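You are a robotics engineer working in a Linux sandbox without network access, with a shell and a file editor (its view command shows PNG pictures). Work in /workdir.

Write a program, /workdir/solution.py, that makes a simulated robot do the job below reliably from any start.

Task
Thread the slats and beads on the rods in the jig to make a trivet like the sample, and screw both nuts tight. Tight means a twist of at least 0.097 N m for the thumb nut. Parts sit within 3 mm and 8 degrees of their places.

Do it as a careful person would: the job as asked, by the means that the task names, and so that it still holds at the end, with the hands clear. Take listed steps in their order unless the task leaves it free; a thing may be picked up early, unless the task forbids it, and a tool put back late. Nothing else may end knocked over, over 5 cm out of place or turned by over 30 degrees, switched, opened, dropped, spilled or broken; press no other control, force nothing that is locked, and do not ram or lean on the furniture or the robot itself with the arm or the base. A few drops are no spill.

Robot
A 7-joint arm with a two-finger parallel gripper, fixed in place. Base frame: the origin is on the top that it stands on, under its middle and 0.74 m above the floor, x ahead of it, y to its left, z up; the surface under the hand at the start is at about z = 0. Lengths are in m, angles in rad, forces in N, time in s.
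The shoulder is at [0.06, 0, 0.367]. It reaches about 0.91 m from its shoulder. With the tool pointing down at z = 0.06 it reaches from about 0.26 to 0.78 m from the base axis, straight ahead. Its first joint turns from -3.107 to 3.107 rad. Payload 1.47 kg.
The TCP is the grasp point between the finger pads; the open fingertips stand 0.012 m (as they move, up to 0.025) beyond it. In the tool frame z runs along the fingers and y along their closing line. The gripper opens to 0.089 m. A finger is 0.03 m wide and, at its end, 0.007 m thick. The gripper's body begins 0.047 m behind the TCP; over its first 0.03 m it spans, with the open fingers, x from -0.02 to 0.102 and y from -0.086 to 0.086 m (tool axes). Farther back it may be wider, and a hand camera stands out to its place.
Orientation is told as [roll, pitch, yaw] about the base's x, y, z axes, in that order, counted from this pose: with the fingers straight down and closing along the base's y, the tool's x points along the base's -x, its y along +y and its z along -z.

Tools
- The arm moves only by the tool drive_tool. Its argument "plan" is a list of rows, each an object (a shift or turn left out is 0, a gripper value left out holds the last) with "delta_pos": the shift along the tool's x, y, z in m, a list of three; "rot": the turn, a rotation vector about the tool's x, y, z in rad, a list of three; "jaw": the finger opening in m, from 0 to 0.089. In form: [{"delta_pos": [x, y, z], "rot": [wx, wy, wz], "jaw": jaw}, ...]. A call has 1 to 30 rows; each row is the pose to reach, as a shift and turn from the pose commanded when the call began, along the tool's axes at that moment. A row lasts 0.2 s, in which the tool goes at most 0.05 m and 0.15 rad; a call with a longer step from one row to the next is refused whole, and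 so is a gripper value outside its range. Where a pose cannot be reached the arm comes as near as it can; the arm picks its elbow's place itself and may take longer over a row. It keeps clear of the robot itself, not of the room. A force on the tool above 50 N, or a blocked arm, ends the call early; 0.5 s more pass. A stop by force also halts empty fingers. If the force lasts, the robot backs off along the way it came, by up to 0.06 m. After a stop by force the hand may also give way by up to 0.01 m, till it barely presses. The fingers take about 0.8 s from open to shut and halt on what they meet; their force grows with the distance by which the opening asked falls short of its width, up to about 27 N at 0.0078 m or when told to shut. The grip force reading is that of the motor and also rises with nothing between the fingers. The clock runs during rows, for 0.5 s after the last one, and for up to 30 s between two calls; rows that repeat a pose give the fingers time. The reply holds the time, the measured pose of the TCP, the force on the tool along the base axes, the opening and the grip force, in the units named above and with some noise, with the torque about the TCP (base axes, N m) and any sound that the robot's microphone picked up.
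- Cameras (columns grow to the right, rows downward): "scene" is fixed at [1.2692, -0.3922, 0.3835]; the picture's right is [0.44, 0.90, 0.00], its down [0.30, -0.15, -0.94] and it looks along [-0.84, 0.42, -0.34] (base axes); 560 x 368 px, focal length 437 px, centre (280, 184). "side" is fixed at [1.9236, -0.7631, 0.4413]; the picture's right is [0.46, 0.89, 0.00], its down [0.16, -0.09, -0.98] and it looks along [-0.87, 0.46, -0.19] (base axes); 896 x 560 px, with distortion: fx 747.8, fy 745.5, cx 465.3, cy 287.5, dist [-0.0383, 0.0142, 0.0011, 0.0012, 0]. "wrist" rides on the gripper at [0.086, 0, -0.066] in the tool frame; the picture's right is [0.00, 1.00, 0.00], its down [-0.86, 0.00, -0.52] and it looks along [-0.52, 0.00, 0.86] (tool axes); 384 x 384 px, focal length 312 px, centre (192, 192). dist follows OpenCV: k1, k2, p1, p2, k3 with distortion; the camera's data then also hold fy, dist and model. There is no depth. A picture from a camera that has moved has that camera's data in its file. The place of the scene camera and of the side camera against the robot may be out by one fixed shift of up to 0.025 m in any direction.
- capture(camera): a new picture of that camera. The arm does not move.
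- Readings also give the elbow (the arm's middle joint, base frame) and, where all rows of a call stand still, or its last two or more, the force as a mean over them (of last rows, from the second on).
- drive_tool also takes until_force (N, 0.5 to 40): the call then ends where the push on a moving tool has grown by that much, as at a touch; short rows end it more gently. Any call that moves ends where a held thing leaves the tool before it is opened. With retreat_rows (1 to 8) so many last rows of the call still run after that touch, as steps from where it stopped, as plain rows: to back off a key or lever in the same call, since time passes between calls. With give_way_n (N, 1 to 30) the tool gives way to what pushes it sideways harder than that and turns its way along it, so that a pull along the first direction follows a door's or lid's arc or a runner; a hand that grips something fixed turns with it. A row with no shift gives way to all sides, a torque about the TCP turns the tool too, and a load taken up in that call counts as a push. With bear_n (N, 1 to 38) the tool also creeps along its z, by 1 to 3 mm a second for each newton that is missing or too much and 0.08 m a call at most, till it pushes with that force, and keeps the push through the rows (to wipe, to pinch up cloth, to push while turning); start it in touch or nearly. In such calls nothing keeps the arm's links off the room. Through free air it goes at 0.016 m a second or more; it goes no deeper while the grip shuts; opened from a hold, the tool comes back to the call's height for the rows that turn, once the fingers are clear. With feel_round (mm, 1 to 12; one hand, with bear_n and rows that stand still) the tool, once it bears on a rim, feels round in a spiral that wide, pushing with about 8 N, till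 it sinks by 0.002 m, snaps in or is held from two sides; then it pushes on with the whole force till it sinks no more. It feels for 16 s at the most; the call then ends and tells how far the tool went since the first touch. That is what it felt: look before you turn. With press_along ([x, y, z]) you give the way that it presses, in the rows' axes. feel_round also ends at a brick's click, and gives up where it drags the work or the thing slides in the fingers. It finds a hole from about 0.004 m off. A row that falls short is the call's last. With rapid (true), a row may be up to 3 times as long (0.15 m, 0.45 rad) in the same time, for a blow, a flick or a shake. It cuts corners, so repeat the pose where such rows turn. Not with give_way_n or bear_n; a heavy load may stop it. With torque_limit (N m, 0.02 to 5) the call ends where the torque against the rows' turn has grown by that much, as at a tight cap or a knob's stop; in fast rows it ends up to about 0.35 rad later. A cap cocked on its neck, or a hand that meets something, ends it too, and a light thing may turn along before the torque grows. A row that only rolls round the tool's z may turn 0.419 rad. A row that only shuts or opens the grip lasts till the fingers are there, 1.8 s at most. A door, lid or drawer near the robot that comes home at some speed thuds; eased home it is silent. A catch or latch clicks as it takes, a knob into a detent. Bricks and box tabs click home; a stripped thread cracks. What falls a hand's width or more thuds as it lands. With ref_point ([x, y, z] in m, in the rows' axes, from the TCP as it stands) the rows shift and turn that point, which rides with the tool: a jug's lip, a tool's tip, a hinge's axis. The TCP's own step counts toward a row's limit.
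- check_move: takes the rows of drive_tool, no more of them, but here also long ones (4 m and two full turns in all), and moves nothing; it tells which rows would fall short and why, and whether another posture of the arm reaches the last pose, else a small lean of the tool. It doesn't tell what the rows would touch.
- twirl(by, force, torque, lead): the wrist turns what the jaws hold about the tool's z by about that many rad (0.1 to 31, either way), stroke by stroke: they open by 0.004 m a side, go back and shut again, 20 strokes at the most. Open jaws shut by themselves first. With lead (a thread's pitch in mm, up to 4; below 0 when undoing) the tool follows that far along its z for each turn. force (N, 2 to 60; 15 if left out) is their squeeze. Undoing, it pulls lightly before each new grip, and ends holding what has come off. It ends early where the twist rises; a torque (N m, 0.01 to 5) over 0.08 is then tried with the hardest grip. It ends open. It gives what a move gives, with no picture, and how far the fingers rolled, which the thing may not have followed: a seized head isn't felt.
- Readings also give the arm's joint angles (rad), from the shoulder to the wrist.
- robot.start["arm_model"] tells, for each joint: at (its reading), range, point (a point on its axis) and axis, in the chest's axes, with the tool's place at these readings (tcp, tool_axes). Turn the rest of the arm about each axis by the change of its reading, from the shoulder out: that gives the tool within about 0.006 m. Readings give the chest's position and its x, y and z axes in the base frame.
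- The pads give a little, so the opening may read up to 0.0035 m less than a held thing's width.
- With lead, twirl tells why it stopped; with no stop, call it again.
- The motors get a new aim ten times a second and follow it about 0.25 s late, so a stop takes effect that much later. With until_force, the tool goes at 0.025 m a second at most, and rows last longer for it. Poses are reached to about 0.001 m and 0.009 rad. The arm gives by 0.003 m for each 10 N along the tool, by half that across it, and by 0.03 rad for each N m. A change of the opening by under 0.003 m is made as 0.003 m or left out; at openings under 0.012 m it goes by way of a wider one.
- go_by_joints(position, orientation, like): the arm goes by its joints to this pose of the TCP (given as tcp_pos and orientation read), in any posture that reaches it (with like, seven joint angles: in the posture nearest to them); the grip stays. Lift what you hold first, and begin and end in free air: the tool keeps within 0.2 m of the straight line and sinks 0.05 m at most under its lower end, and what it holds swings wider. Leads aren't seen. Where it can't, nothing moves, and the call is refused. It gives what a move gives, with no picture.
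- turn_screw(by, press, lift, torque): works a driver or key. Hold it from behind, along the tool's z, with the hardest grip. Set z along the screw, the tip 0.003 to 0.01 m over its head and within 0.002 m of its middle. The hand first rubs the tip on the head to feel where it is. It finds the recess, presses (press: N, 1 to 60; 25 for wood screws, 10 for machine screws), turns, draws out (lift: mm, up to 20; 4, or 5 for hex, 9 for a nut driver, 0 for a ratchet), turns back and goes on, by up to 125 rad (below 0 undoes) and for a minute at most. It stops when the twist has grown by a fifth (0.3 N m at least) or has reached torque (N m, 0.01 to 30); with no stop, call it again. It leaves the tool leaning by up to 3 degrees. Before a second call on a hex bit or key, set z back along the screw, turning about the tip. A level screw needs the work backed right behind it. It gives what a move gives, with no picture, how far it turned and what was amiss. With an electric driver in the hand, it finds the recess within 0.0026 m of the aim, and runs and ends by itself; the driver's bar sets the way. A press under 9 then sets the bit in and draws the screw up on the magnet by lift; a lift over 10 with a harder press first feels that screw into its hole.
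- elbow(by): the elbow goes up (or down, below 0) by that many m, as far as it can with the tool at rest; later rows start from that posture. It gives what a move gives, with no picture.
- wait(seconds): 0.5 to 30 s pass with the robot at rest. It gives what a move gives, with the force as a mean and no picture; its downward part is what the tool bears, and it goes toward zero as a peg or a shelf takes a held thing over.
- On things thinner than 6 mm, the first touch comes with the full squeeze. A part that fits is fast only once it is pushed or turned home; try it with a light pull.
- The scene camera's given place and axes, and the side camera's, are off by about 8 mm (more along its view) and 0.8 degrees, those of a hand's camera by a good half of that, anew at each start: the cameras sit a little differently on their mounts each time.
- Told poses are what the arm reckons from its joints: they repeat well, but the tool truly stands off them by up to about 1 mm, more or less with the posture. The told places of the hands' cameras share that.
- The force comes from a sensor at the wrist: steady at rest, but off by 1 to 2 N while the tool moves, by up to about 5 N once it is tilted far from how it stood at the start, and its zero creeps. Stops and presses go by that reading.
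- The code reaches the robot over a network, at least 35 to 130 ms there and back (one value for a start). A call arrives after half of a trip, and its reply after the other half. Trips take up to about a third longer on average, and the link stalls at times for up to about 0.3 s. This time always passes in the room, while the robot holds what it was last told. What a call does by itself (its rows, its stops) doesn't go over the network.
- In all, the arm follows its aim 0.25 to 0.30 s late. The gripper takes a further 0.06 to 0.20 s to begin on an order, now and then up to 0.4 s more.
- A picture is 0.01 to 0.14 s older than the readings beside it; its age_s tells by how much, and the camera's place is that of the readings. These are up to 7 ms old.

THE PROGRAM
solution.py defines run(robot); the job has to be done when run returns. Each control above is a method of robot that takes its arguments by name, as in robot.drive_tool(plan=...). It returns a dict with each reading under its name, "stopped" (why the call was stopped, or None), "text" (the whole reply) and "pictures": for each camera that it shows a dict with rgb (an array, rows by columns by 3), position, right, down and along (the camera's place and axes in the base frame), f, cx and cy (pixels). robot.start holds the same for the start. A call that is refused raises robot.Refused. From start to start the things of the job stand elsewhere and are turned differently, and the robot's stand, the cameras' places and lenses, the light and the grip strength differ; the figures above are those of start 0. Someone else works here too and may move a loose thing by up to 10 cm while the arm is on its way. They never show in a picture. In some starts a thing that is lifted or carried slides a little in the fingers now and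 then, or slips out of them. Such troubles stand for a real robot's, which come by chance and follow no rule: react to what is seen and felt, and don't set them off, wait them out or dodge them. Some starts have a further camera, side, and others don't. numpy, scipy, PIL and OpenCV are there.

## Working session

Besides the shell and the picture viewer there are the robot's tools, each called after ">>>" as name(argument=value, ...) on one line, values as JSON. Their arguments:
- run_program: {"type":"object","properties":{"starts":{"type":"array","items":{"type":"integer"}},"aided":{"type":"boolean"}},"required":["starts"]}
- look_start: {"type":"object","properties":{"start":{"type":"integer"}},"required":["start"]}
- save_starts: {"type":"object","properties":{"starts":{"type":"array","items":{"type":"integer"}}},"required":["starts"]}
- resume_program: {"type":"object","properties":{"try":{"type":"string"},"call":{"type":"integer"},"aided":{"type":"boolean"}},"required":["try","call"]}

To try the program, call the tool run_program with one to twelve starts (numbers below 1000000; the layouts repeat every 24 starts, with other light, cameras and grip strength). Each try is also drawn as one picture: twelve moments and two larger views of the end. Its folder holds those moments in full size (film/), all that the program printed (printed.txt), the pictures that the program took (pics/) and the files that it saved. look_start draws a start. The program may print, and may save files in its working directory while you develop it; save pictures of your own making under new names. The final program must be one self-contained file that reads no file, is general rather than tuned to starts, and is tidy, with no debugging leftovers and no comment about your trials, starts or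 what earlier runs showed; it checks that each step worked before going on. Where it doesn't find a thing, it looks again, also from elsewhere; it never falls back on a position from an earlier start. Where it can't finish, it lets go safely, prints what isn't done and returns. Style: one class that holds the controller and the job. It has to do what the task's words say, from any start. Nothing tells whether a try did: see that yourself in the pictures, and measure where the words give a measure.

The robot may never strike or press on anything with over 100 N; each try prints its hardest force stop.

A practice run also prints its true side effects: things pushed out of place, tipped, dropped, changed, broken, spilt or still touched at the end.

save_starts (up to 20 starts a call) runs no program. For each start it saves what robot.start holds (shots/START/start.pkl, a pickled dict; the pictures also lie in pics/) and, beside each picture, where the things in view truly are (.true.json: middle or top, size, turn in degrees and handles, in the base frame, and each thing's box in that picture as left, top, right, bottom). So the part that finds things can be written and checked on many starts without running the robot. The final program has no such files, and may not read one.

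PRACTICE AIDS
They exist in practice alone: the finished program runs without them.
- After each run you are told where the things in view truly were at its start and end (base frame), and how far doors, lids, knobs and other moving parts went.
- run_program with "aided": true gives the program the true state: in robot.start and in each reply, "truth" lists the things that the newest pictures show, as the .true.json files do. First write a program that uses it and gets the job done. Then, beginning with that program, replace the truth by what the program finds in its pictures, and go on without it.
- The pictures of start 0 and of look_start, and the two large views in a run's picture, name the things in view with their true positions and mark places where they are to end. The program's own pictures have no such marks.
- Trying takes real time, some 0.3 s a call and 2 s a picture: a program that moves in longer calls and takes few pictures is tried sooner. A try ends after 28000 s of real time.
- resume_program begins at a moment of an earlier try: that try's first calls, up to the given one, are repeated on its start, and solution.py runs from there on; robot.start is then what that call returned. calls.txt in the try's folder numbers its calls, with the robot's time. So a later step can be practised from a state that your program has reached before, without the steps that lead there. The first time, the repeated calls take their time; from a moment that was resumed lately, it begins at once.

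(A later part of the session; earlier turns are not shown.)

```bash
cd /workdir && cat runs/007_start*/notes.txt && wc -l src/* dev/* && cat src/a_head.py src/b_motion.py
```

```text
mount [-2.26  6.53  6.15  0.39 -0.06 -7.98] rods [532.11  77.89   0.  ] [628.18  77.6    0.  ]
bead [455.72  18.03   4.67] 11 0.77
bead [529.53 -12.24   4.33] 10 0.77
bead [520.09 157.59   4.71] 9 0.81
bead [409.65 211.7    4.18] 9 0.72
bead [250.86  91.96   3.74] 9 0.66
bead [481.66 194.37   4.66] 8 0.75
bead [603.76 220.26   4.13] 6 0.74
bead [656.61  -8.63   3.9 ] 6 0.74
bead [ 398.82 -101.49    4.52] 6 0.72
bead [577.86 -63.08   4.49] 5 0.75
bead [640.28 238.9    6.31] 3 0.83
bead [493.01 361.37  16.89] 2 0.69
bead [398.76 385.39   6.3 ] 1 0.3
bead [841.64 157.15   6.3 ] 1 0.3
bead [760.37   1.43   6.3 ] 1 0.3
bead [549.11 390.84   6.3 ] 1 0.3
bead [ 257.73 -167.5     6.3 ] 1 0.3
bead [454.22 381.06   6.3 ] 1 0.3
bead [392.24  16.29   6.3 ] 1 0.3
bead [ 83.19 407.7    6.3 ] 1 0.3
bead [ 423.05 -162.15    6.3 ] 1 0.3
bead [ 292.4  -164.77    6.3 ] 1 0.3
bead [ 485.94 -162.3     6.3 ] 1 0.3
nut [637.22 -43.53   7.95] 6 0.85
nut [640.1  238.83   7.46] 5 0.86
nut [716.82 208.04   8.5 ] 1 0.3
pale [744.18 219.15   6.07] 5 0.86
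pale [704.37 -54.01   5.36] 3 0.83
pale [496.45 472.89  12.42] 2 0.43
pale [893.82 -53.91  14.41] 2 0.67
pale [502.45 419.64   8.  ] 1 0.3
pale [699.95  -2.86   8.  ] 1 0.3
pale [474.56 418.98   8.  ] 1 0.3
dark [860.26 113.97  11.18] 3 0.72
dark [514.86 431.88  18.76] 2 0.71
dark [795.31 -58.96  13.06] 2 0.73
dark [542.45 477.14   8.  ] 1 0.3
dark [776.72 -24.42   8.  ] 1 0.3
mount [-2.41  2.85  2.21 -2.36 -1.42 -1.57] rods [ 431.33 -250.48    0.  ] [ 499.59 -318.02    0.  ]
bead [ 430.34 -134.71    6.41] 10 0.93
bead [ 320.28 -297.49    6.1 ] 10 0.88
bead [423.86 -88.46   6.3 ] 9 0.92
bead [ 492.68 -235.48    7.06] 8 0.93
bead [ 393.11 -360.41    6.06] 8 0.91
bead [ 544.97 -405.93    6.59] 7 0.93
bead [259.36   1.36   6.  ] 7 0.83
bead [ 441.2  -437.83    6.46] 5 0.93
bead [ 406.4  -399.      6.05] 5 0.92
bead [ 480.26 -459.58    6.37] 5 0.91
bead [ 629.05 -414.86    6.3 ] 1 0.3
bead [535.01 -79.75   6.3 ] 1 0.3
bead [498.94  28.15   6.3 ] 1 0.3
bead [ 684.48 -321.54    6.3 ] 1 0.3
bead [ 645.14 -266.26    6.3 ] 1 0.3
bead [  86.71 -252.82    6.3 ] 1 0.3
bead [ 489.33 -538.33    6.3 ] 1 0.3
bead [103.79 -67.76   6.3 ] 1 0.3
bead [ 184.63 -343.59    6.3 ] 1 0.3
bead [ 229.07 -388.18    6.3 ] 1 0.3
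nut [ 449.77 -376.1     8.9 ] 8 0.86
nut [ 253.92 -309.1     8.83] 7 0.87
nut [ 270.65 -373.75   21.24] 2 0.44
nut [543.74 -53.08   8.5 ] 1 0.3
nut [ 484.87 -552.62    8.5 ] 1 0.3
nut [576.3  -29.54   8.5 ] 1 0.3
pale [ 741.99 -253.69    7.65] 3 0.84
pale [ 318.31 -407.96    6.69] 3 0.89
pale [ 552.83 -577.62   13.42] 2 0.66
pale [593.19  79.8    8.  ] 1 0.3
pale [ 293.19 -387.7     8.  ] 1 0.3
pale [564.42  47.31   8.  ] 1 0.3
pale [ 714.42 -227.69    8.  ] 1 0.3
dark [ 639.55 -267.93    7.18] 5 0.78
dark [ 658.41 -475.4    17.1 ] 3 0.85
dark [813.51 -31.12   8.  ] 1 0.3
  113 src/a_head.py
  131 src/b_motion.py
  223 src/c_vision.py
  194 src/d_survey.py
   68 dev/base.py
   21 dev/col.py
    5 dev/e1.py
    5 dev/mk.sh
    8 dev/mont.py
   23 dev/ortho.py
   26 dev/rec.py
   18 dev/replay.py
   15 dev/t1.py
   17 dev/t2.py
   12 dev/t3.py
   16 dev/truth.py
   97 dev/vis.py
   87 dev/vis2.py
 1079 total
"""Build a trivet: thread beads and slats on the jig's two rods and screw on the nuts.

All measuring is done with the wrist camera, whose mount is first calibrated on
the beads. Each part is measured from close by, gripped, checked in the hand and
lowered on its rod under a force guard. Parts that lie awkwardly are first set
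down upright on a clear spot. Units are m, rad and N, in the base frame.
"""
from itertools import product
from types import SimpleNamespace as Record

import cv2
import numpy as np
from scipy import ndimage
from scipy.optimize import least_squares
from scipy.spatial.transform import Rotation

UP = np.array([0.0, 0.0, 1.0])

# The robot.
SHOULDER = np.array([0.06, 0.0, 0.0])
ZERO_ORIENTATION = np.diag([-1.0, 1.0, -1.0])
CAMERA_PLACE = np.array([0.0865, 0.0, -0.0661])
CAMERA_TILT = np.arcsin(0.517)
CAMERA_AXES = Rotation.from_euler("zy", [np.pi / 2, -CAMERA_TILT]).as_matrix()
TIP = 0.025  # nearly shut fingertips, beyond the TCP
WIDE = 0.089
HAND_BOXES = np.array([  # lower and upper corners in tool axes
    [[-0.024, -0.052, -0.075], [0.024, 0.052, -0.047]],
    [[-0.038, -0.060, -0.150], [0.038, 0.060, -0.075]],
    [[-0.055, -0.020, -0.120], [-0.030, 0.020, -0.075]],
    [[0.068, -0.015, -0.088], [0.105, 0.015, -0.052]],
    [[0.030, -0.008, -0.125], [0.080, 0.008, -0.075]],
    [[-0.045, -0.045, -0.300], [0.045, 0.045, -0.150]]])
PLATE = np.array([[-0.14, -0.13, 0.06], [0.14, 0.25, 0.10]])

# The kit. Round parts are given by their outline: (radius, height from the middle).
SLAT = np.array([0.153, 0.016, 0.015])
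PROFILE = {
    "bead": [(0.0055, -0.0063), (0.007, -0.004), (0.007, 0.004), (0.0055, 0.0063)],
    "nut": [(0.0075, -0.0085), (0.0075, 0.002), (0.0065, 0.0055), (0.004, 0.0078),
            (0.001, 0.0085)]}
HEIGHT = {"bead": 0.0126, "nut": 0.017, "pale": SLAT[2], "dark": SLAT[2]}
WIDTH = {"bead": 0.014, "nut": 0.015, "pale": SLAT[1], "dark": SLAT[1]}
JIG = np.array([0.200, 0.070, 0.022])
FIRST_SLAT_TOP = 0.024
ROD_OFFSET = 0.048
ROD_RADIUS = 0.002
ROD_TOP = 0.174
LOW_WOOD = 0.012  # height of the peg board and of the rack
CRUISE = 0.235  # the hand and its load travel above this height


def turn(vector):
    """Rotation matrix of a rotation vector."""
    return cv2.Rodrigues(np.asarray(vector, float))[0]


def turn_vector(matrix):
    return Rotation.from_matrix(matrix).as_rotvec()


def wrap(angle):
    return (angle + np.pi) % (2 * np.pi) - np.pi


def bearing(vector):
    return np.arctan2(vector[1], vector[0])


def norm(vector):
    return np.linalg.norm(vector, axis=-1)


def hand(heading, pitch=0.0, roll=0.0):
    """Tool axes with the camera toward heading; pitch swings the fingertips that way."""
    return (turn(heading * UP) @ turn([roll, 0, 0]) @ turn([0, -pitch, 0])
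            @ np.diag([1.0, -1.0, -1.0]))


def lattice(low, high, step):
    """Points that fill a box, its corners included."""
    axes = [np.linspace(a, b, int(np.ceil((b - a) / step)) + 1) for a, b in zip(low, high)]
    return np.stack(np.meshgrid(*axes, indexing="ij"), -1).reshape(-1, 3)


def sample(image, pixels, method=cv2.INTER_LINEAR):
    """Values of an image at a two-dimensional array of pixel places; 0 outside."""
    pixels = np.asarray(pixels, np.float32)
    return cv2.remap(np.asarray(image, np.float32), pixels[..., 0], pixels[..., 1], method)


class TrivetMaker:
    """Controller and job. A part is a record of its kind, middle c and axes R."""

    def __init__(self, robot):
        self.robot = robot
        self.arm = {key: np.array(value) for key, value in robot.start["arm_model"].items()}
        self.chest = np.array(robot.start["chest position"])
        self.read(robot.start)
        self.aim = (self.p, self.R)  # the pose last commanded
        self.exit_way = UP  # the clear way up from there
        self.mount = np.zeros(6)  # the camera's shift and turn on its mount
        self.camera_bias = None  # told camera places against told tool places
        self.table_colour = None
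        self.wood_hue = 0.58
        self.jig = None
        self.rods = []
        self.scenery = np.zeros((0, 3))
        self.free_table = np.zeros((0, 3))
        self.loose = []
        self.held = None  # the part in the fingers, in tool axes
        self.stack = [FIRST_SLAT_TOP, FIRST_SLAT_TOP]  # height reached on each rod

    # ------------------------------------------------------------------ motion

    def read(self, reply):
        self.p = np.array(reply["tcp_pos"])
        self.R = Rotation.from_euler("xyz", reply["orientation"]).as_matrix() @ ZERO_ORIENTATION
        self.joints = np.array(reply["joint angles"])
        self.gap = reply["finger_gap"]
        self.force = np.array(reply["ft_force"])
        self.reply = reply
        return reply

    def forward(self, joints):
        """Tool pose, joint axes and points on them for these joint angles."""
        R, shift, axes, points = np.eye(3), self.chest, [], []
        for axis, point, angle in zip(self.arm["axis"], self.arm["point"], joints - self.arm["at"]):
            axes.append(R @ axis)
            points.append(R @ point + shift)
            R = R @ turn(axis * angle)
            shift = points[-1] - R @ point
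        return R @ self.arm["tcp"] + shift, R @ self.arm["tool_axes"].T, np.array(axes), np.array(points)

    def posture(self, p, R):
        """Joint angles for a pose with the elbow up, or None where it is out of reach."""
        low, high = self.arm["range"].T + [[0.03], [-0.03]]
        low[3], low[6], high[6] = 0.47, low[6] + 0.15, high[6] - 0.15
        azimuth = bearing(p - SHOULDER)
        joints = np.array([azimuth, 0.3, 0, 1.7, 0, 1.1, wrap(azimuth - bearing(R[:, 0]))])
        for _ in range(30):
            at, axes_now, axes, points = self.forward(joints)
            error = np.r_[p - at, 0.3 * cv2.Rodrigues(R @ axes_now.T)[0][:, 0]]
            if norm(error) < 3e-4:
                return joints
            jacobian = np.vstack([np.cross(axes, at - points).T, 0.3 * axes.T])
            jacobian[:, 2] = 0
            step = jacobian.T @ np.linalg.solve(jacobian @ jacobian.T + 1e-4 * np.eye(6), error)
            joints = np.clip(joints + step * min(1, 0.4 / abs(step).max()), low, high)
        return None

    def rows(self, poses):
        p0, R0 = self.aim
        return [{"delta_pos": (R0.T @ (p - p0)).tolist(), "rot": turn_vector(R0.T @ R).tolist()}
                for p, R in poses]

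    def drive(self, waypoints, jaw=None, step=0.04, **guard):
        """Go straight from waypoint to waypoint. False if the arm stopped or fell short."""
        poses, (p0, R0) = [], self.aim
        for p, R in waypoints:
            spin = turn_vector(R0.T @ R)
            count = int(max(1, np.ceil(norm(p - p0) / step), np.ceil(norm(spin) / 0.14)))
            poses += [(p0 + (p - p0) * t, R0 @ turn(spin * t))
                      for t in np.arange(1, count + 1) / count]
            p0, R0 = p, R
        if not guard:
            poses.append(poses[-1])
        for first in range(0, len(poses), 30):
            batch = poses[first:first + 30]
            plan = self.rows(batch)
            if jaw is not None:
                plan[0]["jaw"] = jaw
            reply = self.read(self.robot.drive_tool(plan=plan, **guard))
            self.aim = batch[-1]
            if (reply["stopped"] or norm(self.p - self.aim[0]) > 0.005
                    or norm(turn_vector(self.R.T @ self.aim[1])) > 0.04):
                self.aim = (self.p, self.R)
                return False
        return True

    def go(self, p, R=None, **options):
        return self.drive([(p, self.aim[1] if R is None else R)], **options)

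    def set_jaw(self, opening):
        self.read(self.robot.drive_tool(plan=[{"jaw": opening}] * 2))

    def settle(self, p, R, tolerance=0.0004):
        """Go to a pose and take out the error that the joints' friction leaves."""
        self.go(p, R)
        for _ in range(3):
            error = p - self.p
            if norm(error[:2]) < tolerance:
                break
            self.go(self.aim[0] + 0.7 * error)

    def arc(self, start, end):
        """Waypoints between two poses that keep the last joint off its dead zone."""
        ends = []
        for p, R in (start, end):
            azimuth = bearing(p - SHOULDER)
            lean = np.cross(-UP, R[:, 2])
            lean *= np.arccos(np.clip(-R[2, 2], -1, 1)) / max(norm(lean), 1e-9)
            heading = wrap(bearing(turn(-lean) @ R[:, 0]) - azimuth)
            ends.append(np.r_[p, turn(-azimuth * UP) @ lean, heading])
        nearest = min(norm((p - SHOULDER)[:2]) for p, _ in (start, end))
        count = int(max(1, np.ceil(norm(ends[1][:3] - ends[0][:3]) / 0.036),
                        np.ceil(norm(ends[1][3:] - ends[0][3:]) / 0.1)))
        waypoints = []
        for between in np.linspace(*ends, count + 1)[1:]:
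            out = (between[:3] - SHOULDER) * [1, 1, 0]
            p = between[:3] + out * max(0, min(nearest, 0.3) / norm(out) - 1)
            waypoints.append((p, turn(bearing(out) * UP) @ turn(between[3:6]) @ hand(between[6])))
        return waypoints

    def way_out(self, p, R, exit_way):
        """The pose at cruising height that is reached from this one along exit_way."""
        points = np.vstack([self.finger_boxes(0.03), HAND_BOXES])
        points = np.vstack([lattice(low, high, 1.0) for low, high in points])
        if self.held:
            points = np.vstack([points, self.surface(self.held)])
        lowest = (points @ R.T)[:, 2].min() + p[2]
        return p + exit_way * max(0, CRUISE - lowest) / exit_way[2], R

    def travel(self, p, R, exit_way=UP, jaw=None):
        """Rise, cross over at cruising height and come down against exit_way to a pose."""
        up, over = self.way_out(*self.aim, self.exit_way), self.way_out(p, R, exit_way)
        arrived = self.drive([up] + self.arc(up, over) + [(p, R)], jaw=jaw)
        if arrived or norm(self.p - p) < norm(self.p - up[0]):
            self.exit_way = exit_way
        return arrived

    def elbow_up(self):
        """Bring the arm into its plain posture, with the tool in free air."""
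        joints = self.posture(*self.aim)
        if joints is None or abs(joints - self.joints).max() < 0.5:
            return
        orientation = Rotation.from_matrix(self.aim[1] @ ZERO_ORIENTATION.T).as_euler("xyz")
        try:
            self.read(self.robot.go_by_joints(position=self.aim[0].tolist(),
                                              orientation=orientation.tolist(), like=joints.tolist()))
        except self.robot.Refused:
            self.read(self.robot.elbow(by=0.3))
        self.aim = (self.p, self.R)
```

```bash
cd /workdir && cat src/c_vision.py
```

```text
    # ------------------------------------------------------------------ pictures

    def look(self):
        """Take a wrist picture and return it as a view."""
        return self.view(self.robot.capture(camera="wrist")["pictures"]["wrist"])

    def view(self, picture):
        """A picture's tool pose and colour maps, the colours taken relative to the table's."""
        axes = np.column_stack([picture["right"], picture["down"], picture["along"]])
        R = Rotation.from_matrix(axes @ CAMERA_AXES.T).as_matrix()
        p = picture["position"] - R @ CAMERA_PLACE
        if self.camera_bias is None:
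            self.camera_bias = p - self.p
        colour = np.log(cv2.GaussianBlur(picture["rgb"].astype(np.float32), (0, 0), 0.7) + 4)
        if self.table_colour is None:
            lit = colour[colour.mean(-1) > np.log(50)]
            blue = lit[:, 2] - lit[:, 0]
            self.table_colour = np.median(lit[abs(blue - np.percentile(blue, 75)) < 0.06], 0)
        colour -= self.table_colour
        warm = colour[..., 0] - colour[..., 2]
        view = Record(p=p - self.camera_bias, R=R, f=picture["f"], gap=self.gap,
                      centre=np.array([picture["cx"], picture["cy"]]) - 0.5,
                      root=np.exp(colour / 2), light=np.exp(colour.mean(-1)), warm=warm,
                      hue=(colour[..., 1] - colour[..., 2]) / np.maximum(warm, 0.2))
        view.clear = self.unhidden(view)
        return view

    def camera(self, view, mount=None):
        mount = self.mount if mount is None else mount
        return view.p + view.R @ (CAMERA_PLACE + mount[:3]), view.R @ CAMERA_AXES @ turn(mount[3:])

    def project(self, view, points, mount=None):
        place, axes = self.camera(view, mount)
        seen = (points - place) @ axes
        return view.f * seen[..., :2] / np.maximum(seen[..., 2:], 1e-3) + view.centre

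    def ray(self, view, pixel):
        return self.camera(view)[1] @ np.r_[(pixel - view.centre) / view.f, 1]

    def on_level(self, view, pixel, z):
        place, ray = self.camera(view)[0], self.ray(view, pixel)
        return place + ray * (z - place[2]) / ray[2]

    @staticmethod
    def finger_boxes(gap):
        """Boxes round the fingers in tool axes, the two fingertips first."""
        tip = np.sqrt(0.055 ** 2 - (gap / 2 - 0.009) ** 2) - 0.030
        boxes = []
        for thickness, back, front in ((0.007, 0.040, 0), (0.012, 0.040, 0.012),
                                       (0.022, 0.055, 0.034), (0.040, 0.095, 0.050)):
            for side in (-1, 1):
                inner, outer = side * gap / 2, side * (gap / 2 + thickness)
                boxes.append([[-0.015, min(inner, outer), tip - back],
                              [0.015, max(inner, outer), tip - front]])
        return np.array(boxes)

    def unhidden(self, view):
        """Mask of the pixels that the fingers do not cover."""
        mask = np.ones(view.light.shape, np.uint8)
        for low, high in self.finger_boxes(view.gap):
            pixels = self.project(view, lattice(low, high, 1.0) @ view.R.T + view.p)
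            cv2.fillConvexPoly(mask, cv2.convexHull(pixels.round().astype(np.int32)), 0)
        mask[[0, -1]] = mask[:, [0, -1]] = 0
        return cv2.erode(mask, np.ones((5, 5), np.uint8)) > 0

    def mask(self, view, kind):
        hue = view.hue - self.wood_hue
        if kind == "dark":
            return (view.warm > 0.36) & (hue < -0.085) & (view.light > 0.2)
        if kind == "pale":
            return (view.warm > 0.55) & (hue > 0.032)
        if kind == "nut":
            return (view.warm > 0.5) & (hue > 0.07)
        if kind == "wood":
            return (view.warm > 0.5) & (hue > -0.085) & (hue < 0.032)
        if kind == "table":
            return (view.warm < 0.16) & (view.light > 0.3)
        size = int(view.f * 0.03 / self.camera(view)[0][2]) | 1
        around = cv2.morphologyEx(view.light, cv2.MORPH_CLOSE, np.ones((size, size), np.uint8))
        return (view.light < 0.66 * around) & (view.hue * view.warm < 0.55)

    # ------------------------------------------------------------------ finding parts

    @staticmethod
    def shape(kind):
        """Corners of a part's outer shape in its own axes; z is along its holes."""
        if kind not in PROFILE:
            return lattice(-SLAT / 2, SLAT / 2, 1.0)
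        angles = np.arange(24) * np.pi / 12
        return np.vstack([np.c_[r * np.cos(angles), r * np.sin(angles), np.full(24, z)]
                          for r, z in PROFILE[kind]])

    def surface(self, part):
        points = self.shape(part.kind) if part.kind in PROFILE else lattice(-SLAT / 2, SLAT / 2, 0.006)
        return points @ part.R.T + part.c

    def detect(self, view, kind):
        """Rough places of the parts of one kind in one view."""
        return self.detect_round(view, kind) if kind in PROFILE else self.detect_slats(view, kind)

    def detect_round(self, view, kind):
        mask = ndimage.binary_fill_holes(self.mask(view, kind)).astype(np.uint8)
        _, _, blobs, middles = cv2.connectedComponentsWithStats(mask)
        found = []
        for (_, _, width, height, area), middle in zip(blobs[1:], middles[1:]):
            if area < 15 or not view.clear[int(middle[1]), int(middle[0])]:
                continue
            c = self.on_level(view, middle, HEIGHT[kind] / 2)
            outline = cv2.convexHull(self.project(view, c + self.shape(kind)).astype(np.float32))
            low, high = outline.min((0, 1)), outline.max((0, 1))
            if (0.5 < area / cv2.contourArea(outline) < 1.9
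                    and (np.array([width, height]) < 1.5 * (high - low) + 1).all()
                    and low.min() > 2 and (high < np.array(mask.shape[::-1]) - 3).all()):
                found.append(Record(kind=kind, c=c, R=np.eye(3)))
        return found

    def detect_slats(self, view, kind, level=0.012):
        """Match a bar of a slat's size, at all angles, against the view laid flat."""
        middle = self.on_level(view, view.centre, level)
        steps = np.arange(-132, 133) * 0.0025
        plane = middle + np.stack([*np.meshgrid(steps, steps), np.zeros((265, 265))], -1)
        flat = sample(self.mask(view, kind), self.project(view, plane))
        x, y = np.meshgrid(steps[94:171], steps[94:171])
        angles, scores = np.arange(36) * np.pi / 36, []
        for angle in angles:
            along = abs(x * np.cos(angle) + y * np.sin(angle))
            across = abs(y * np.cos(angle) - x * np.sin(angle))
            core = (along < 0.074) & (across < 0.005)
            sides = (along < 0.074) & (across > 0.019) & (across < 0.025)
            ends = (along > 0.085) & (along < 0.095) & (across < 0.005)
            bar = core / core.sum() - 0.7 * sides / sides.sum() - 0.5 * ends / ends.sum()
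            scores.append(cv2.filter2D(flat, -1, bar.astype(np.float32), borderType=cv2.BORDER_CONSTANT))
        scores = np.array(scores)
        best, found = cv2.GaussianBlur(scores.max(0), (0, 0), 1), []
        while best.max() > 0.62:
            row, column = np.unravel_index(best.argmax(), best.shape)
            c, R = plane[row, column], turn(angles[scores[:, row, column].argmax()] * UP)
            found.append(Record(kind=kind, c=c - (level - 0.008) * UP, R=R))
            best[(abs((plane - c) @ R)[..., :2] < [0.1, 0.014]).all(-1)] = 0
        return found

    def outline(self, view, part, size=SLAT):
        """Points on a part's visible edges, in its own axes, and their normals in the picture."""
        if part.kind in PROFILE:
            corners = self.shape(part.kind)
            pixels = self.project(view, corners @ part.R.T + part.c).astype(np.float32)
            ring = corners[cv2.convexHull(pixels, returnPoints=False)[:, 0]]
            edges, margin = zip(ring, np.roll(ring, -1, 0)), 0
        else:
            eye, edges, margin = (self.camera(view)[0] - part.c) @ part.R, [], 2.5
            for axis, *sides in product(range(3), (-1, 1), (-1, 1)):
                corner, along = np.roll([0, *sides], axis) * size / 2, np.eye(3)[axis] * size / 2
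                if (np.sign(corner) * eye > size / 2).any():
                    edges.append((corner - along, corner + along))
        edges = np.array(list(edges))
        spans = np.diff(self.project(view, edges @ part.R.T + part.c), axis=1)[:, 0]
        points, normals = [], []
        for (a, b), span, length in zip(edges, spans, norm(spans)):
            if length > 2 * margin:
                count = int(np.clip(length / 2, 1, 50))
                t = (margin + (length - 2 * margin) * (np.arange(count) + 0.5) / count) / length
                points.append(a + np.outer(t, b - a))
                normals.append(np.tile([span[1] / length, -span[0] / length], (count, 1)))
        return np.vstack(points), np.vstack(normals)

    @staticmethod
    def nearest_edges(view, pixels, normals, reach, dark_inside):
        """Offset in px and weight of the best edge along each normal, and which were in sight."""
        offsets = np.arange(-reach - 0.5, reach + 0.6, 0.25)
        lines = pixels[:, None] + normals[:, None] * offsets[:, None]
        sideways = normals[:, None, ::-1] * [0.7, -0.7]
        colours = sum(sample(view.root, lines + k * sideways, cv2.INTER_CUBIC) for k in (-1, 0, 1)) / 3
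        change, offsets = colours[:, 4:] - colours[:, :-4], offsets[2:-2]
        strength = change.sum(-1) / 3 ** 0.5 if dark_inside else norm(change)
        best = (strength * np.exp(-0.5 * (offsets / reach) ** 2)).argmax(1)
        in_sight = sample(view.clear, lines).min(1) > 0.99
        weight = np.clip(strength[np.arange(len(best)), best] / 0.03, 0, 1)
        return offsets[best], weight * in_sight * (best > 0) * (best < len(offsets) - 1), in_sight

    def fit(self, part, views, freedom, reaches=(5, 4, 3, 2, 2, 2), size=SLAT):
        """Move a part's model till its edges lie on those in the views.

        freedom tells how far it may shift along and turn about its own axes. The result's
        match is the share of its edges that were found.
        """
        part = Record(**vars(part))
        for reach in reaches:
            terms = []
            for view in views:
                own, normals = self.outline(view, part, size)
                points = own @ part.R.T + part.c
                pixels = self.project(view, points)
                slope = np.column_stack([((self.project(view, points + 1e-4 * axis) - pixels)
                                          * normals).sum(1) / 1e-4 for axis in part.R.T])
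                edges = self.nearest_edges(view, pixels, normals, reach, part.kind == "bead")
                terms.append((np.c_[slope, np.cross(own, slope)] * freedom, *edges))
            slopes, offsets, weights, in_sight = (np.concatenate(term) for term in zip(*terms))
            step = np.zeros(6)
            for _ in range(4):
                trust = weights / (1 + ((offsets - slopes @ step) / (0.3 * reach)) ** 2)
                step = np.linalg.solve((slopes.T * trust) @ slopes + np.eye(6), (slopes.T * trust) @ offsets)
            part.c = part.c + part.R @ (step * freedom)[:3]
            part.R = part.R @ turn((step * freedom)[3:])
        close = np.exp(-0.5 * ((offsets - slopes @ step) / 0.6) ** 2)
        part.match = (weights * close).sum() / max(in_sight.sum(), 8)
        return part

    def gather(self, views, kind, sightings):
        """Group the sightings of one kind by place; each group lists (view, part)."""
        groups = []
        for view, parts in zip(views, sightings):
            for part in parts:
                for group in groups:
                    first = group[0][1]
                    if (norm(np.mean([seen.c for _, seen in group], 0) - part.c) < 0.022
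                            and group[-1][0] is not view
                            and (kind in PROFILE or abs(first.R[:, 0] @ part.R[:, 0]) > 0.97)):
                        group.append((view, part))
                        break
                else:
                    groups.append([(view, part)])
        return sorted(groups, key=len, reverse=True)
```

```bash
cd /workdir && cat src/d_survey.py dev/mk.sh dev/rec.py dev/e1.py dev/replay.py dev/truth.py
```

```text
    # ------------------------------------------------------------------ survey

    def table_bearing(self):
        """Direction of the blue table top, from the scene picture."""
        picture = self.robot.start["pictures"]["scene"]
        floor = lattice([-0.9, -0.9, 0], [0.9, 0.9, 0], 0.01)
        seen = (floor - picture["position"]) @ np.column_stack(
            [picture["right"], picture["down"], picture["along"]])
        pixels = picture["f"] * seen[:, :2] / np.maximum(seen[:, 2:], 1e-3) + [picture["cx"], picture["cy"]]
        colour = sample(cv2.GaussianBlur(picture["rgb"], (0, 0), 1.5), pixels[None])[0] + 10
        usable = (colour.sum(1) > 40) & (norm(floor) > 0.45) & (norm(floor) < 0.9)
        blue = np.log(colour[usable, 2] / colour[usable, 0])
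        return bearing(floor[usable][blue > np.percentile(blue, 92) - 0.13].mean(0))

    def jig_in(self, view):
        """The jig's first slat in a view: a dark slat with plain wood along both sides."""
        wood = self.mask(view, "wood") | self.mask(view, "pale")
        flanks = np.array([[x, y, 0] for x in np.linspace(-0.085, 0.085, 12) for y in (-0.025, 0.025)])
        beyond = flanks * [0.8, 2, 1]
        for slat in self.detect_slats(view, "dark", FIRST_SLAT_TOP):
            c = np.r_[slat.c[:2], FIRST_SLAT_TOP]
            share = [sample(wood, self.project(view, points @ slat.R.T + c)[None]).mean()
                     for points in (flanks, beyond)]
            if share[0] > 0.8 and share[1] < 0.55:
                outward = slat.R[:, 0] @ (c - SHOULDER) > 0
                return Record(kind="dark", c=c, R=slat.R @ turn(0 * UP if outward else np.pi * UP))
        return None

    def find_jig(self):
        """Look down on the table from high up till the jig is in view."""
        middle = self.table_bearing() - 0.12
        self.go(np.r_[self.p[:2], 0.42])
        for swing, radius in ((0, 0.42), (-0.4, 0.42), (0.3, 0.42), (0, 0.6), (-0.8, 0.42)):
            self.travel(turn((middle + swing) * UP) @ [radius, 0, 0.42], hand(middle + swing, CAMERA_TILT))
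            self.elbow_up()
            self.table_colour = None
            view = self.look()
            self.jig = self.jig_in(view)
            if self.jig:
                return view
        raise RuntimeError("the jig was not found")

    def overview(self, shift=0.0):
        """Views of the whole working area, from different sides."""
        facing = bearing(self.jig.c)
        views = []
        for x, y, z, heading, pitch in (
                (0.34, -0.12, 0.33, -0.5, 0.15), (0.34, 0.10, 0.33, 0.3, 0.15),
                (0.50, 0.12, 0.34, 0.9, 0.35), (0.72, 0.13, 0.34, 0.2, 0.54),
                (0.76, 0.00, 0.34, 0.0, 0.60), (0.72, -0.12, 0.34, -0.2, 0.54),
                (0.50, -0.12, 0.34, -0.9, 0.35)):
            self.travel(turn(facing * UP) @ [x + shift, y - shift, z - abs(shift)],
                        hand(facing + heading, pitch), jaw=WIDE)
            views.append(self.look())
        return views

    def jig_views(self, poses):
        views = []
        for x, y, z, heading in poses:
            self.travel(self.jig.c * [1, 1, 0] + self.jig.R @ [x, y, z],
                        hand(bearing(self.jig.R[:, 0]) + heading))
            views.append(self.look())
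        return views

    def calibrate(self, views):
        """Find the camera's place on the hand from beads that several views show."""
        sightings = [[self.fit_across(bead, view) for bead in self.detect(view, "bead")] for view in views]
        groups = [group for group in self.gather(views, "bead", sightings) if len(group) >= 3]
        if len(groups) < 4:
            raise RuntimeError("too few beads were seen to calibrate the camera")
        pixels = [[self.project(view, bead.c) for view, bead in group] for group in groups]

        def misfit(values):
            mount, beads = values[:6], values[6:].reshape(-1, 3)
            errors = [self.project(view, c, mount) - pixel
                      for c, group, seen in zip(beads, groups, pixels)
                      for (view, _), pixel in zip(group, seen)]
            return np.concatenate(errors + [mount / 0.05])

        values = np.concatenate([self.mount] + [np.mean([bead.c for _, bead in group], 0) for group in groups])
        for loss, scale in (("soft_l1", 1.0), ("cauchy", 0.3)):
            values = least_squares(misfit, values, loss=loss, f_scale=scale, x_scale=0.001, max_nfev=40).x
        if np.median(abs(misfit(values))) > 0.4:
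            raise RuntimeError("the camera's calibration does not fit the pictures")
        self.mount = values[:6]
        for view in views:
            view.clear = self.unhidden(view)

    def fit_across(self, part, view):
        """Fit a part to one view without changing its height."""
        return self.fit(part, [view], [0.01, 0.01, 0, 0, 0, 0], (3, 2, 2))

    def measure_rod(self, guess, views):
        """Place of an upright rod from the sideways offsets of its two edges in each view."""
        offsets = np.arange(-60, 61) * 1e-4
        heights = np.linspace(0.09, ROD_TOP - 0.006, 60)
        lines = []
        for view in views:
            across = np.cross(guess - self.camera(view)[0], UP)
            across /= norm(across)
            pixels = self.project(view, guess + heights[:, None, None] * UP + offsets[:, None] * across)
            in_sight = sample(view.clear, pixels).min(1) > 0.99
            if in_sight.sum() < 20:
                continue
            colours = sample(view.root, pixels[in_sight], cv2.INTER_CUBIC)
            change = np.minimum(norm(colours[:, 6:] - colours[:, :-6]), 0.12).mean(0)
            span = round(2 * ROD_RADIUS / 1e-4)
            both = ndimage.gaussian_filter1d(change[span:] * change[:-span], 2)
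            lines.append(np.r_[across[:2], (both.argmax() - (len(both) - 1) / 2) * 1e-4])
        lines = np.array(lines)
        if len(lines) < 3:
            raise RuntimeError("a rod is not in sight")
        result = least_squares(lambda shift: lines[:, :2] @ shift - lines[:, 2], np.zeros(2),
                               loss="soft_l1", f_scale=2e-4, x_scale=1e-3)
        return guess + np.r_[result.x, 0]

    def measure_jig(self, views, close_views):
        top = np.array([*SLAT[:2], 0.002])
        self.jig = self.jig_in(views[0]) or self.jig
        slat = Record(kind="dark", c=self.jig.c - 0.001 * UP, R=self.jig.R)
        slat = self.fit(slat, views, [0.01, 0.01, 0.003, 0, 0, 0.1], size=top)
        guesses = [slat.c * [1, 1, 0] + side * ROD_OFFSET * slat.R[:, 0] for side in (-1, 1)]
        rods = [self.measure_rod(guess, close_views) for guess in guesses]
        if slat.match < 0.4 or max(norm(np.subtract(rods, guesses))) > 0.0025:
            raise RuntimeError("the rods were not found on the jig")
        self.rods = rods
        self.jig = Record(kind="dark", c=np.mean(rods, 0), R=turn(bearing(rods[1] - rods[0]) * UP))

    def list_parts(self, views):
        """All loose parts that the views agree on, the best seen first."""
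        self.loose = []
        for kind in HEIGHT:
            for group in self.gather(views, kind, [self.detect(view, kind) for view in views]):
                part = Record(kind=kind, c=np.mean([seen.c for _, seen in group], 0), R=group[0][1].R)
                if len(group) > 1:
                    freedom = [0.01] * 3 + ([0, 0, 0] if kind in PROFILE else [0, 0.1, 0.1])
                    part = self.fit(part, [view for view, _ in group], freedom)
                else:
                    part.match = 0.3
                part.seen, part.upright, part.failures = len(group), True, 0
                if -0.004 < part.c[2] < 0.035 and part.match > 0.25 and not self.on_jig(part):
                    self.loose.append(part)

    def on_jig(self, part):
        return (abs((part.c - self.jig.c) @ self.jig.R)[:2] < [0.085, 0.012]).all()

    def share(self, views, masks, points):
        """For each point: the share of the views that show it in their mask, and their number."""
        hits, counts = np.zeros(len(points)), np.zeros(len(points))
        for view, mask in zip(views, masks):
            column, row = self.project(view, points).round().clip(0, len(mask) - 1).astype(int).T
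            counts += view.clear[row, column]
            hits += (view.clear & mask)[row, column]
        return hits / np.maximum(counts, 1), counts

    def map_scenery(self, views):
        """Points on what stands about, and the bare places of the table."""
        low, high = self.jig.c - [0.55, 0.55, 0], self.jig.c + [0.55, 0.55, 0]
        level = lattice(low, high, 0.003)
        bare, counts = self.share(views, [self.mask(view, "table") for view in views], level)
        self.free_table = level[(bare > 0.7) & (counts >= 2)]

        level = level + LOW_WOOD * UP
        wood, _ = self.share(views, [view.warm > 0.55 for view in views], level)
        flat = level[wood > 0.6]
        for part in self.loose:
            if part.c[2] < 0.0135 or part.kind not in PROFILE:
                reach = [0.012, 0.012] if part.kind in PROFILE else SLAT[:2] / 2 + 0.005
                flat = flat[(abs((flat - part.c) @ part.R)[:, :2] > reach).any(1)]

        space = lattice(low + 0.05 * UP, high + 0.22 * UP, 0.008)
        masks = [(self.mask(view, "dark") | self.mask(view, "pale") | (view.light < 0.3)) for view in views]
        masks = [cv2.morphologyEx(mask.astype(np.uint8), cv2.MORPH_CLOSE, np.ones((5, 5))) > 0 for mask in masks]
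        solid, counts = self.share(views, masks, space)
        tall = space[(solid > 0.8) & (counts >= 3)]
        tall = tall[(tall[:, :2] < PLATE[0, :2] - 0.04).any(1) | (tall[:, :2] > PLATE[1, :2] + 0.04).any(1)]

        block = lattice(JIG * [-0.5, -0.5, 1], JIG * [0.5, 0.5, 1], 0.004) @ self.jig.R.T + self.jig.c
        column = lattice([0.01, -0.05, 0.1], [0.11, 0.05, 0.4], 0.015)
        self.scenery = np.vstack([flat, tall, block, lattice(*PLATE, 0.01), column])

    def survey(self):
        """Calibrate the camera, measure the jig, and map the parts and the scenery."""
        views = [self.find_jig()] + self.overview()
        wood = [view.hue[cv2.erode((view.warm > 0.55).astype(np.uint8), np.ones((15, 15))) > 0] for view in views]
        self.wood_hue = np.median(np.concatenate(wood))
        views += self.jig_views([(0, -0.03, 0.27, -1.7), (0, 0.03, 0.27, 1.7)])
        close_views = self.jig_views([(-0.01, 0.055, 0.25, 0), (-0.10, 0.055, 0.25, 0),
                                      (-0.10, -0.055, 0.25, 0), (-0.01, -0.055, 0.25, 0)])
        self.calibrate(views + close_views)
        self.measure_jig(views, close_views + views[-2:])
        self.list_parts(views + close_views)
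        self.map_scenery(views + close_views)

#!/bin/bash
# build solution.py from src (+ optional experiment file)
cd /workdir
if [ -n "$1" ]; then cat src/[a-y]_*.py dev/rec.py $1 > solution.py; else cat src/*.py > solution.py; fi
python3 -m py_compile solution.py


import pickle as _pickle, time as _time
class _Rec:
    """dev only: records every call"""
    def __init__(s, robot):
        s._r = robot; s.start = robot.start; s.Refused = robot.Refused
        s.log = [('start', {}, s._pack(robot.start))]
    def _pack(s, o):
        o = dict(o); o['pictures'] = {k: {**v, 'rgb': cv2.imencode('.png', v['rgb'])[1]} for k, v in o.get('pictures', {}).items() if k != 'side'}
        return o
    def __getattr__(s, name):
        def f(**kw):
            o = getattr(s._r, name)(**kw); s.log.append((name, kw, s._pack(o))); return o
        return f
    def save(s): _pickle.dump(s.log, open('rec.pkl', 'wb'))
_notes = []
def note(*a):
    with np.printoptions(precision=2, suppress=True, linewidth=200): _notes.append(' '.join(str(x) for x in a))
def _run(robot, body):
    r = _Rec(robot); m = TrivetMaker(r); m.rec = r
    try: body(m)
    except Exception:
        import traceback; note(traceback.format_exc()); print('EXC', traceback.format_exc()[-300:])
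    finally:
        r.save(); open('notes.txt', 'w').write('\n'.join(_notes) + '\n')
def body(m):
    m.survey()
    note('mount',m.mount*1000,'rods',m.rods[0]*1000,m.rods[1]*1000)
    for p in m.loose: note(p.kind,p.c*1000,p.seen,round(p.match,2))
def run(robot): _run(robot,body)
import sys,pickle,cv2,numpy as np,glob,importlib.util
sys.path.insert(0,'/workdir/dev')
def load_src():
    src=''.join(open(f).read() for f in sorted(glob.glob('/workdir/src/[a-y]_*.py')))
    open('/tmp/sol_dev.py','w').write(src)
    sp=importlib.util.spec_from_file_location('sol','/tmp/sol_dev.py');m=importlib.util.module_from_spec(sp);sp.loader.exec_module(m);return m
def unpack(o):
    o=dict(o);o['pictures']={k:{**v,'rgb':cv2.imdecode(v['rgb'],1)} for k,v in o['pictures'].items()};return o
class Replay:
    Refused=KeyError
    def __init__(s,run):
        s.log=pickle.load(open(f'/workdir/runs/{run}/rec.pkl','rb'));s.start=unpack(s.log[0][2]);s.i=0
    def __getattr__(s,name):
        def f(**kw):
            s.i+=1
            if s.i>=len(s.log) or s.log[s.i][0]!=name: raise EOFError(f'replay diverged at {s.i}: {name}')
            return unpack(s.log[s.i][2])
        return f
import json,pickle,glob,numpy as np
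def truth(s):
    T={}
    for f in glob.glob(f'/workdir/shots/{s}/pics/*.true.json'):
        for t in json.load(open(f))['things']:
            T[(t['name'],tuple(t['centre']))]=t
    return sorted(T.values(),key=lambda t:t['name'])
if __name__=='__main__':
  for s in range(24):
    d=pickle.load(open(f'/workdir/shots/{s}/start.pkl','rb'))
    T=truth(s)
    print('==',s,d['tcp_pos'],d['orientation'],d['chest position'],list(d['pictures']),d['pictures']['wrist']['f'], len(T))
    print('  beads',' '.join('(%.0f,%.0f,%.0f%s)'%(*(np.array(t['centre'])*1000),'' if t['tilt']==0 else ' T%d'%t['tilt']) for t in T if 'bead' in t['name']))
    print('  nuts',' '.join('(%.0f,%.0f,%.0f%s)'%(*(np.array(t['centre'])*1000),'' if t['tilt']==0 else ' T%d'%t['tilt']) for t in T if 'nut' in t['name']))
    print('  slats',' '.join('%s(%.0f,%.0f,%.0f y%d%s)'%(t['name'][0],*(np.array(t['centre'])*1000),t['yaw'],'' if t['tilt']==0 else ' T%d'%t['tilt']) for t in T if 'slat' in t['name']))
    print('  sizes',{(t['name'],tuple(t['size'])) for t in T})
```

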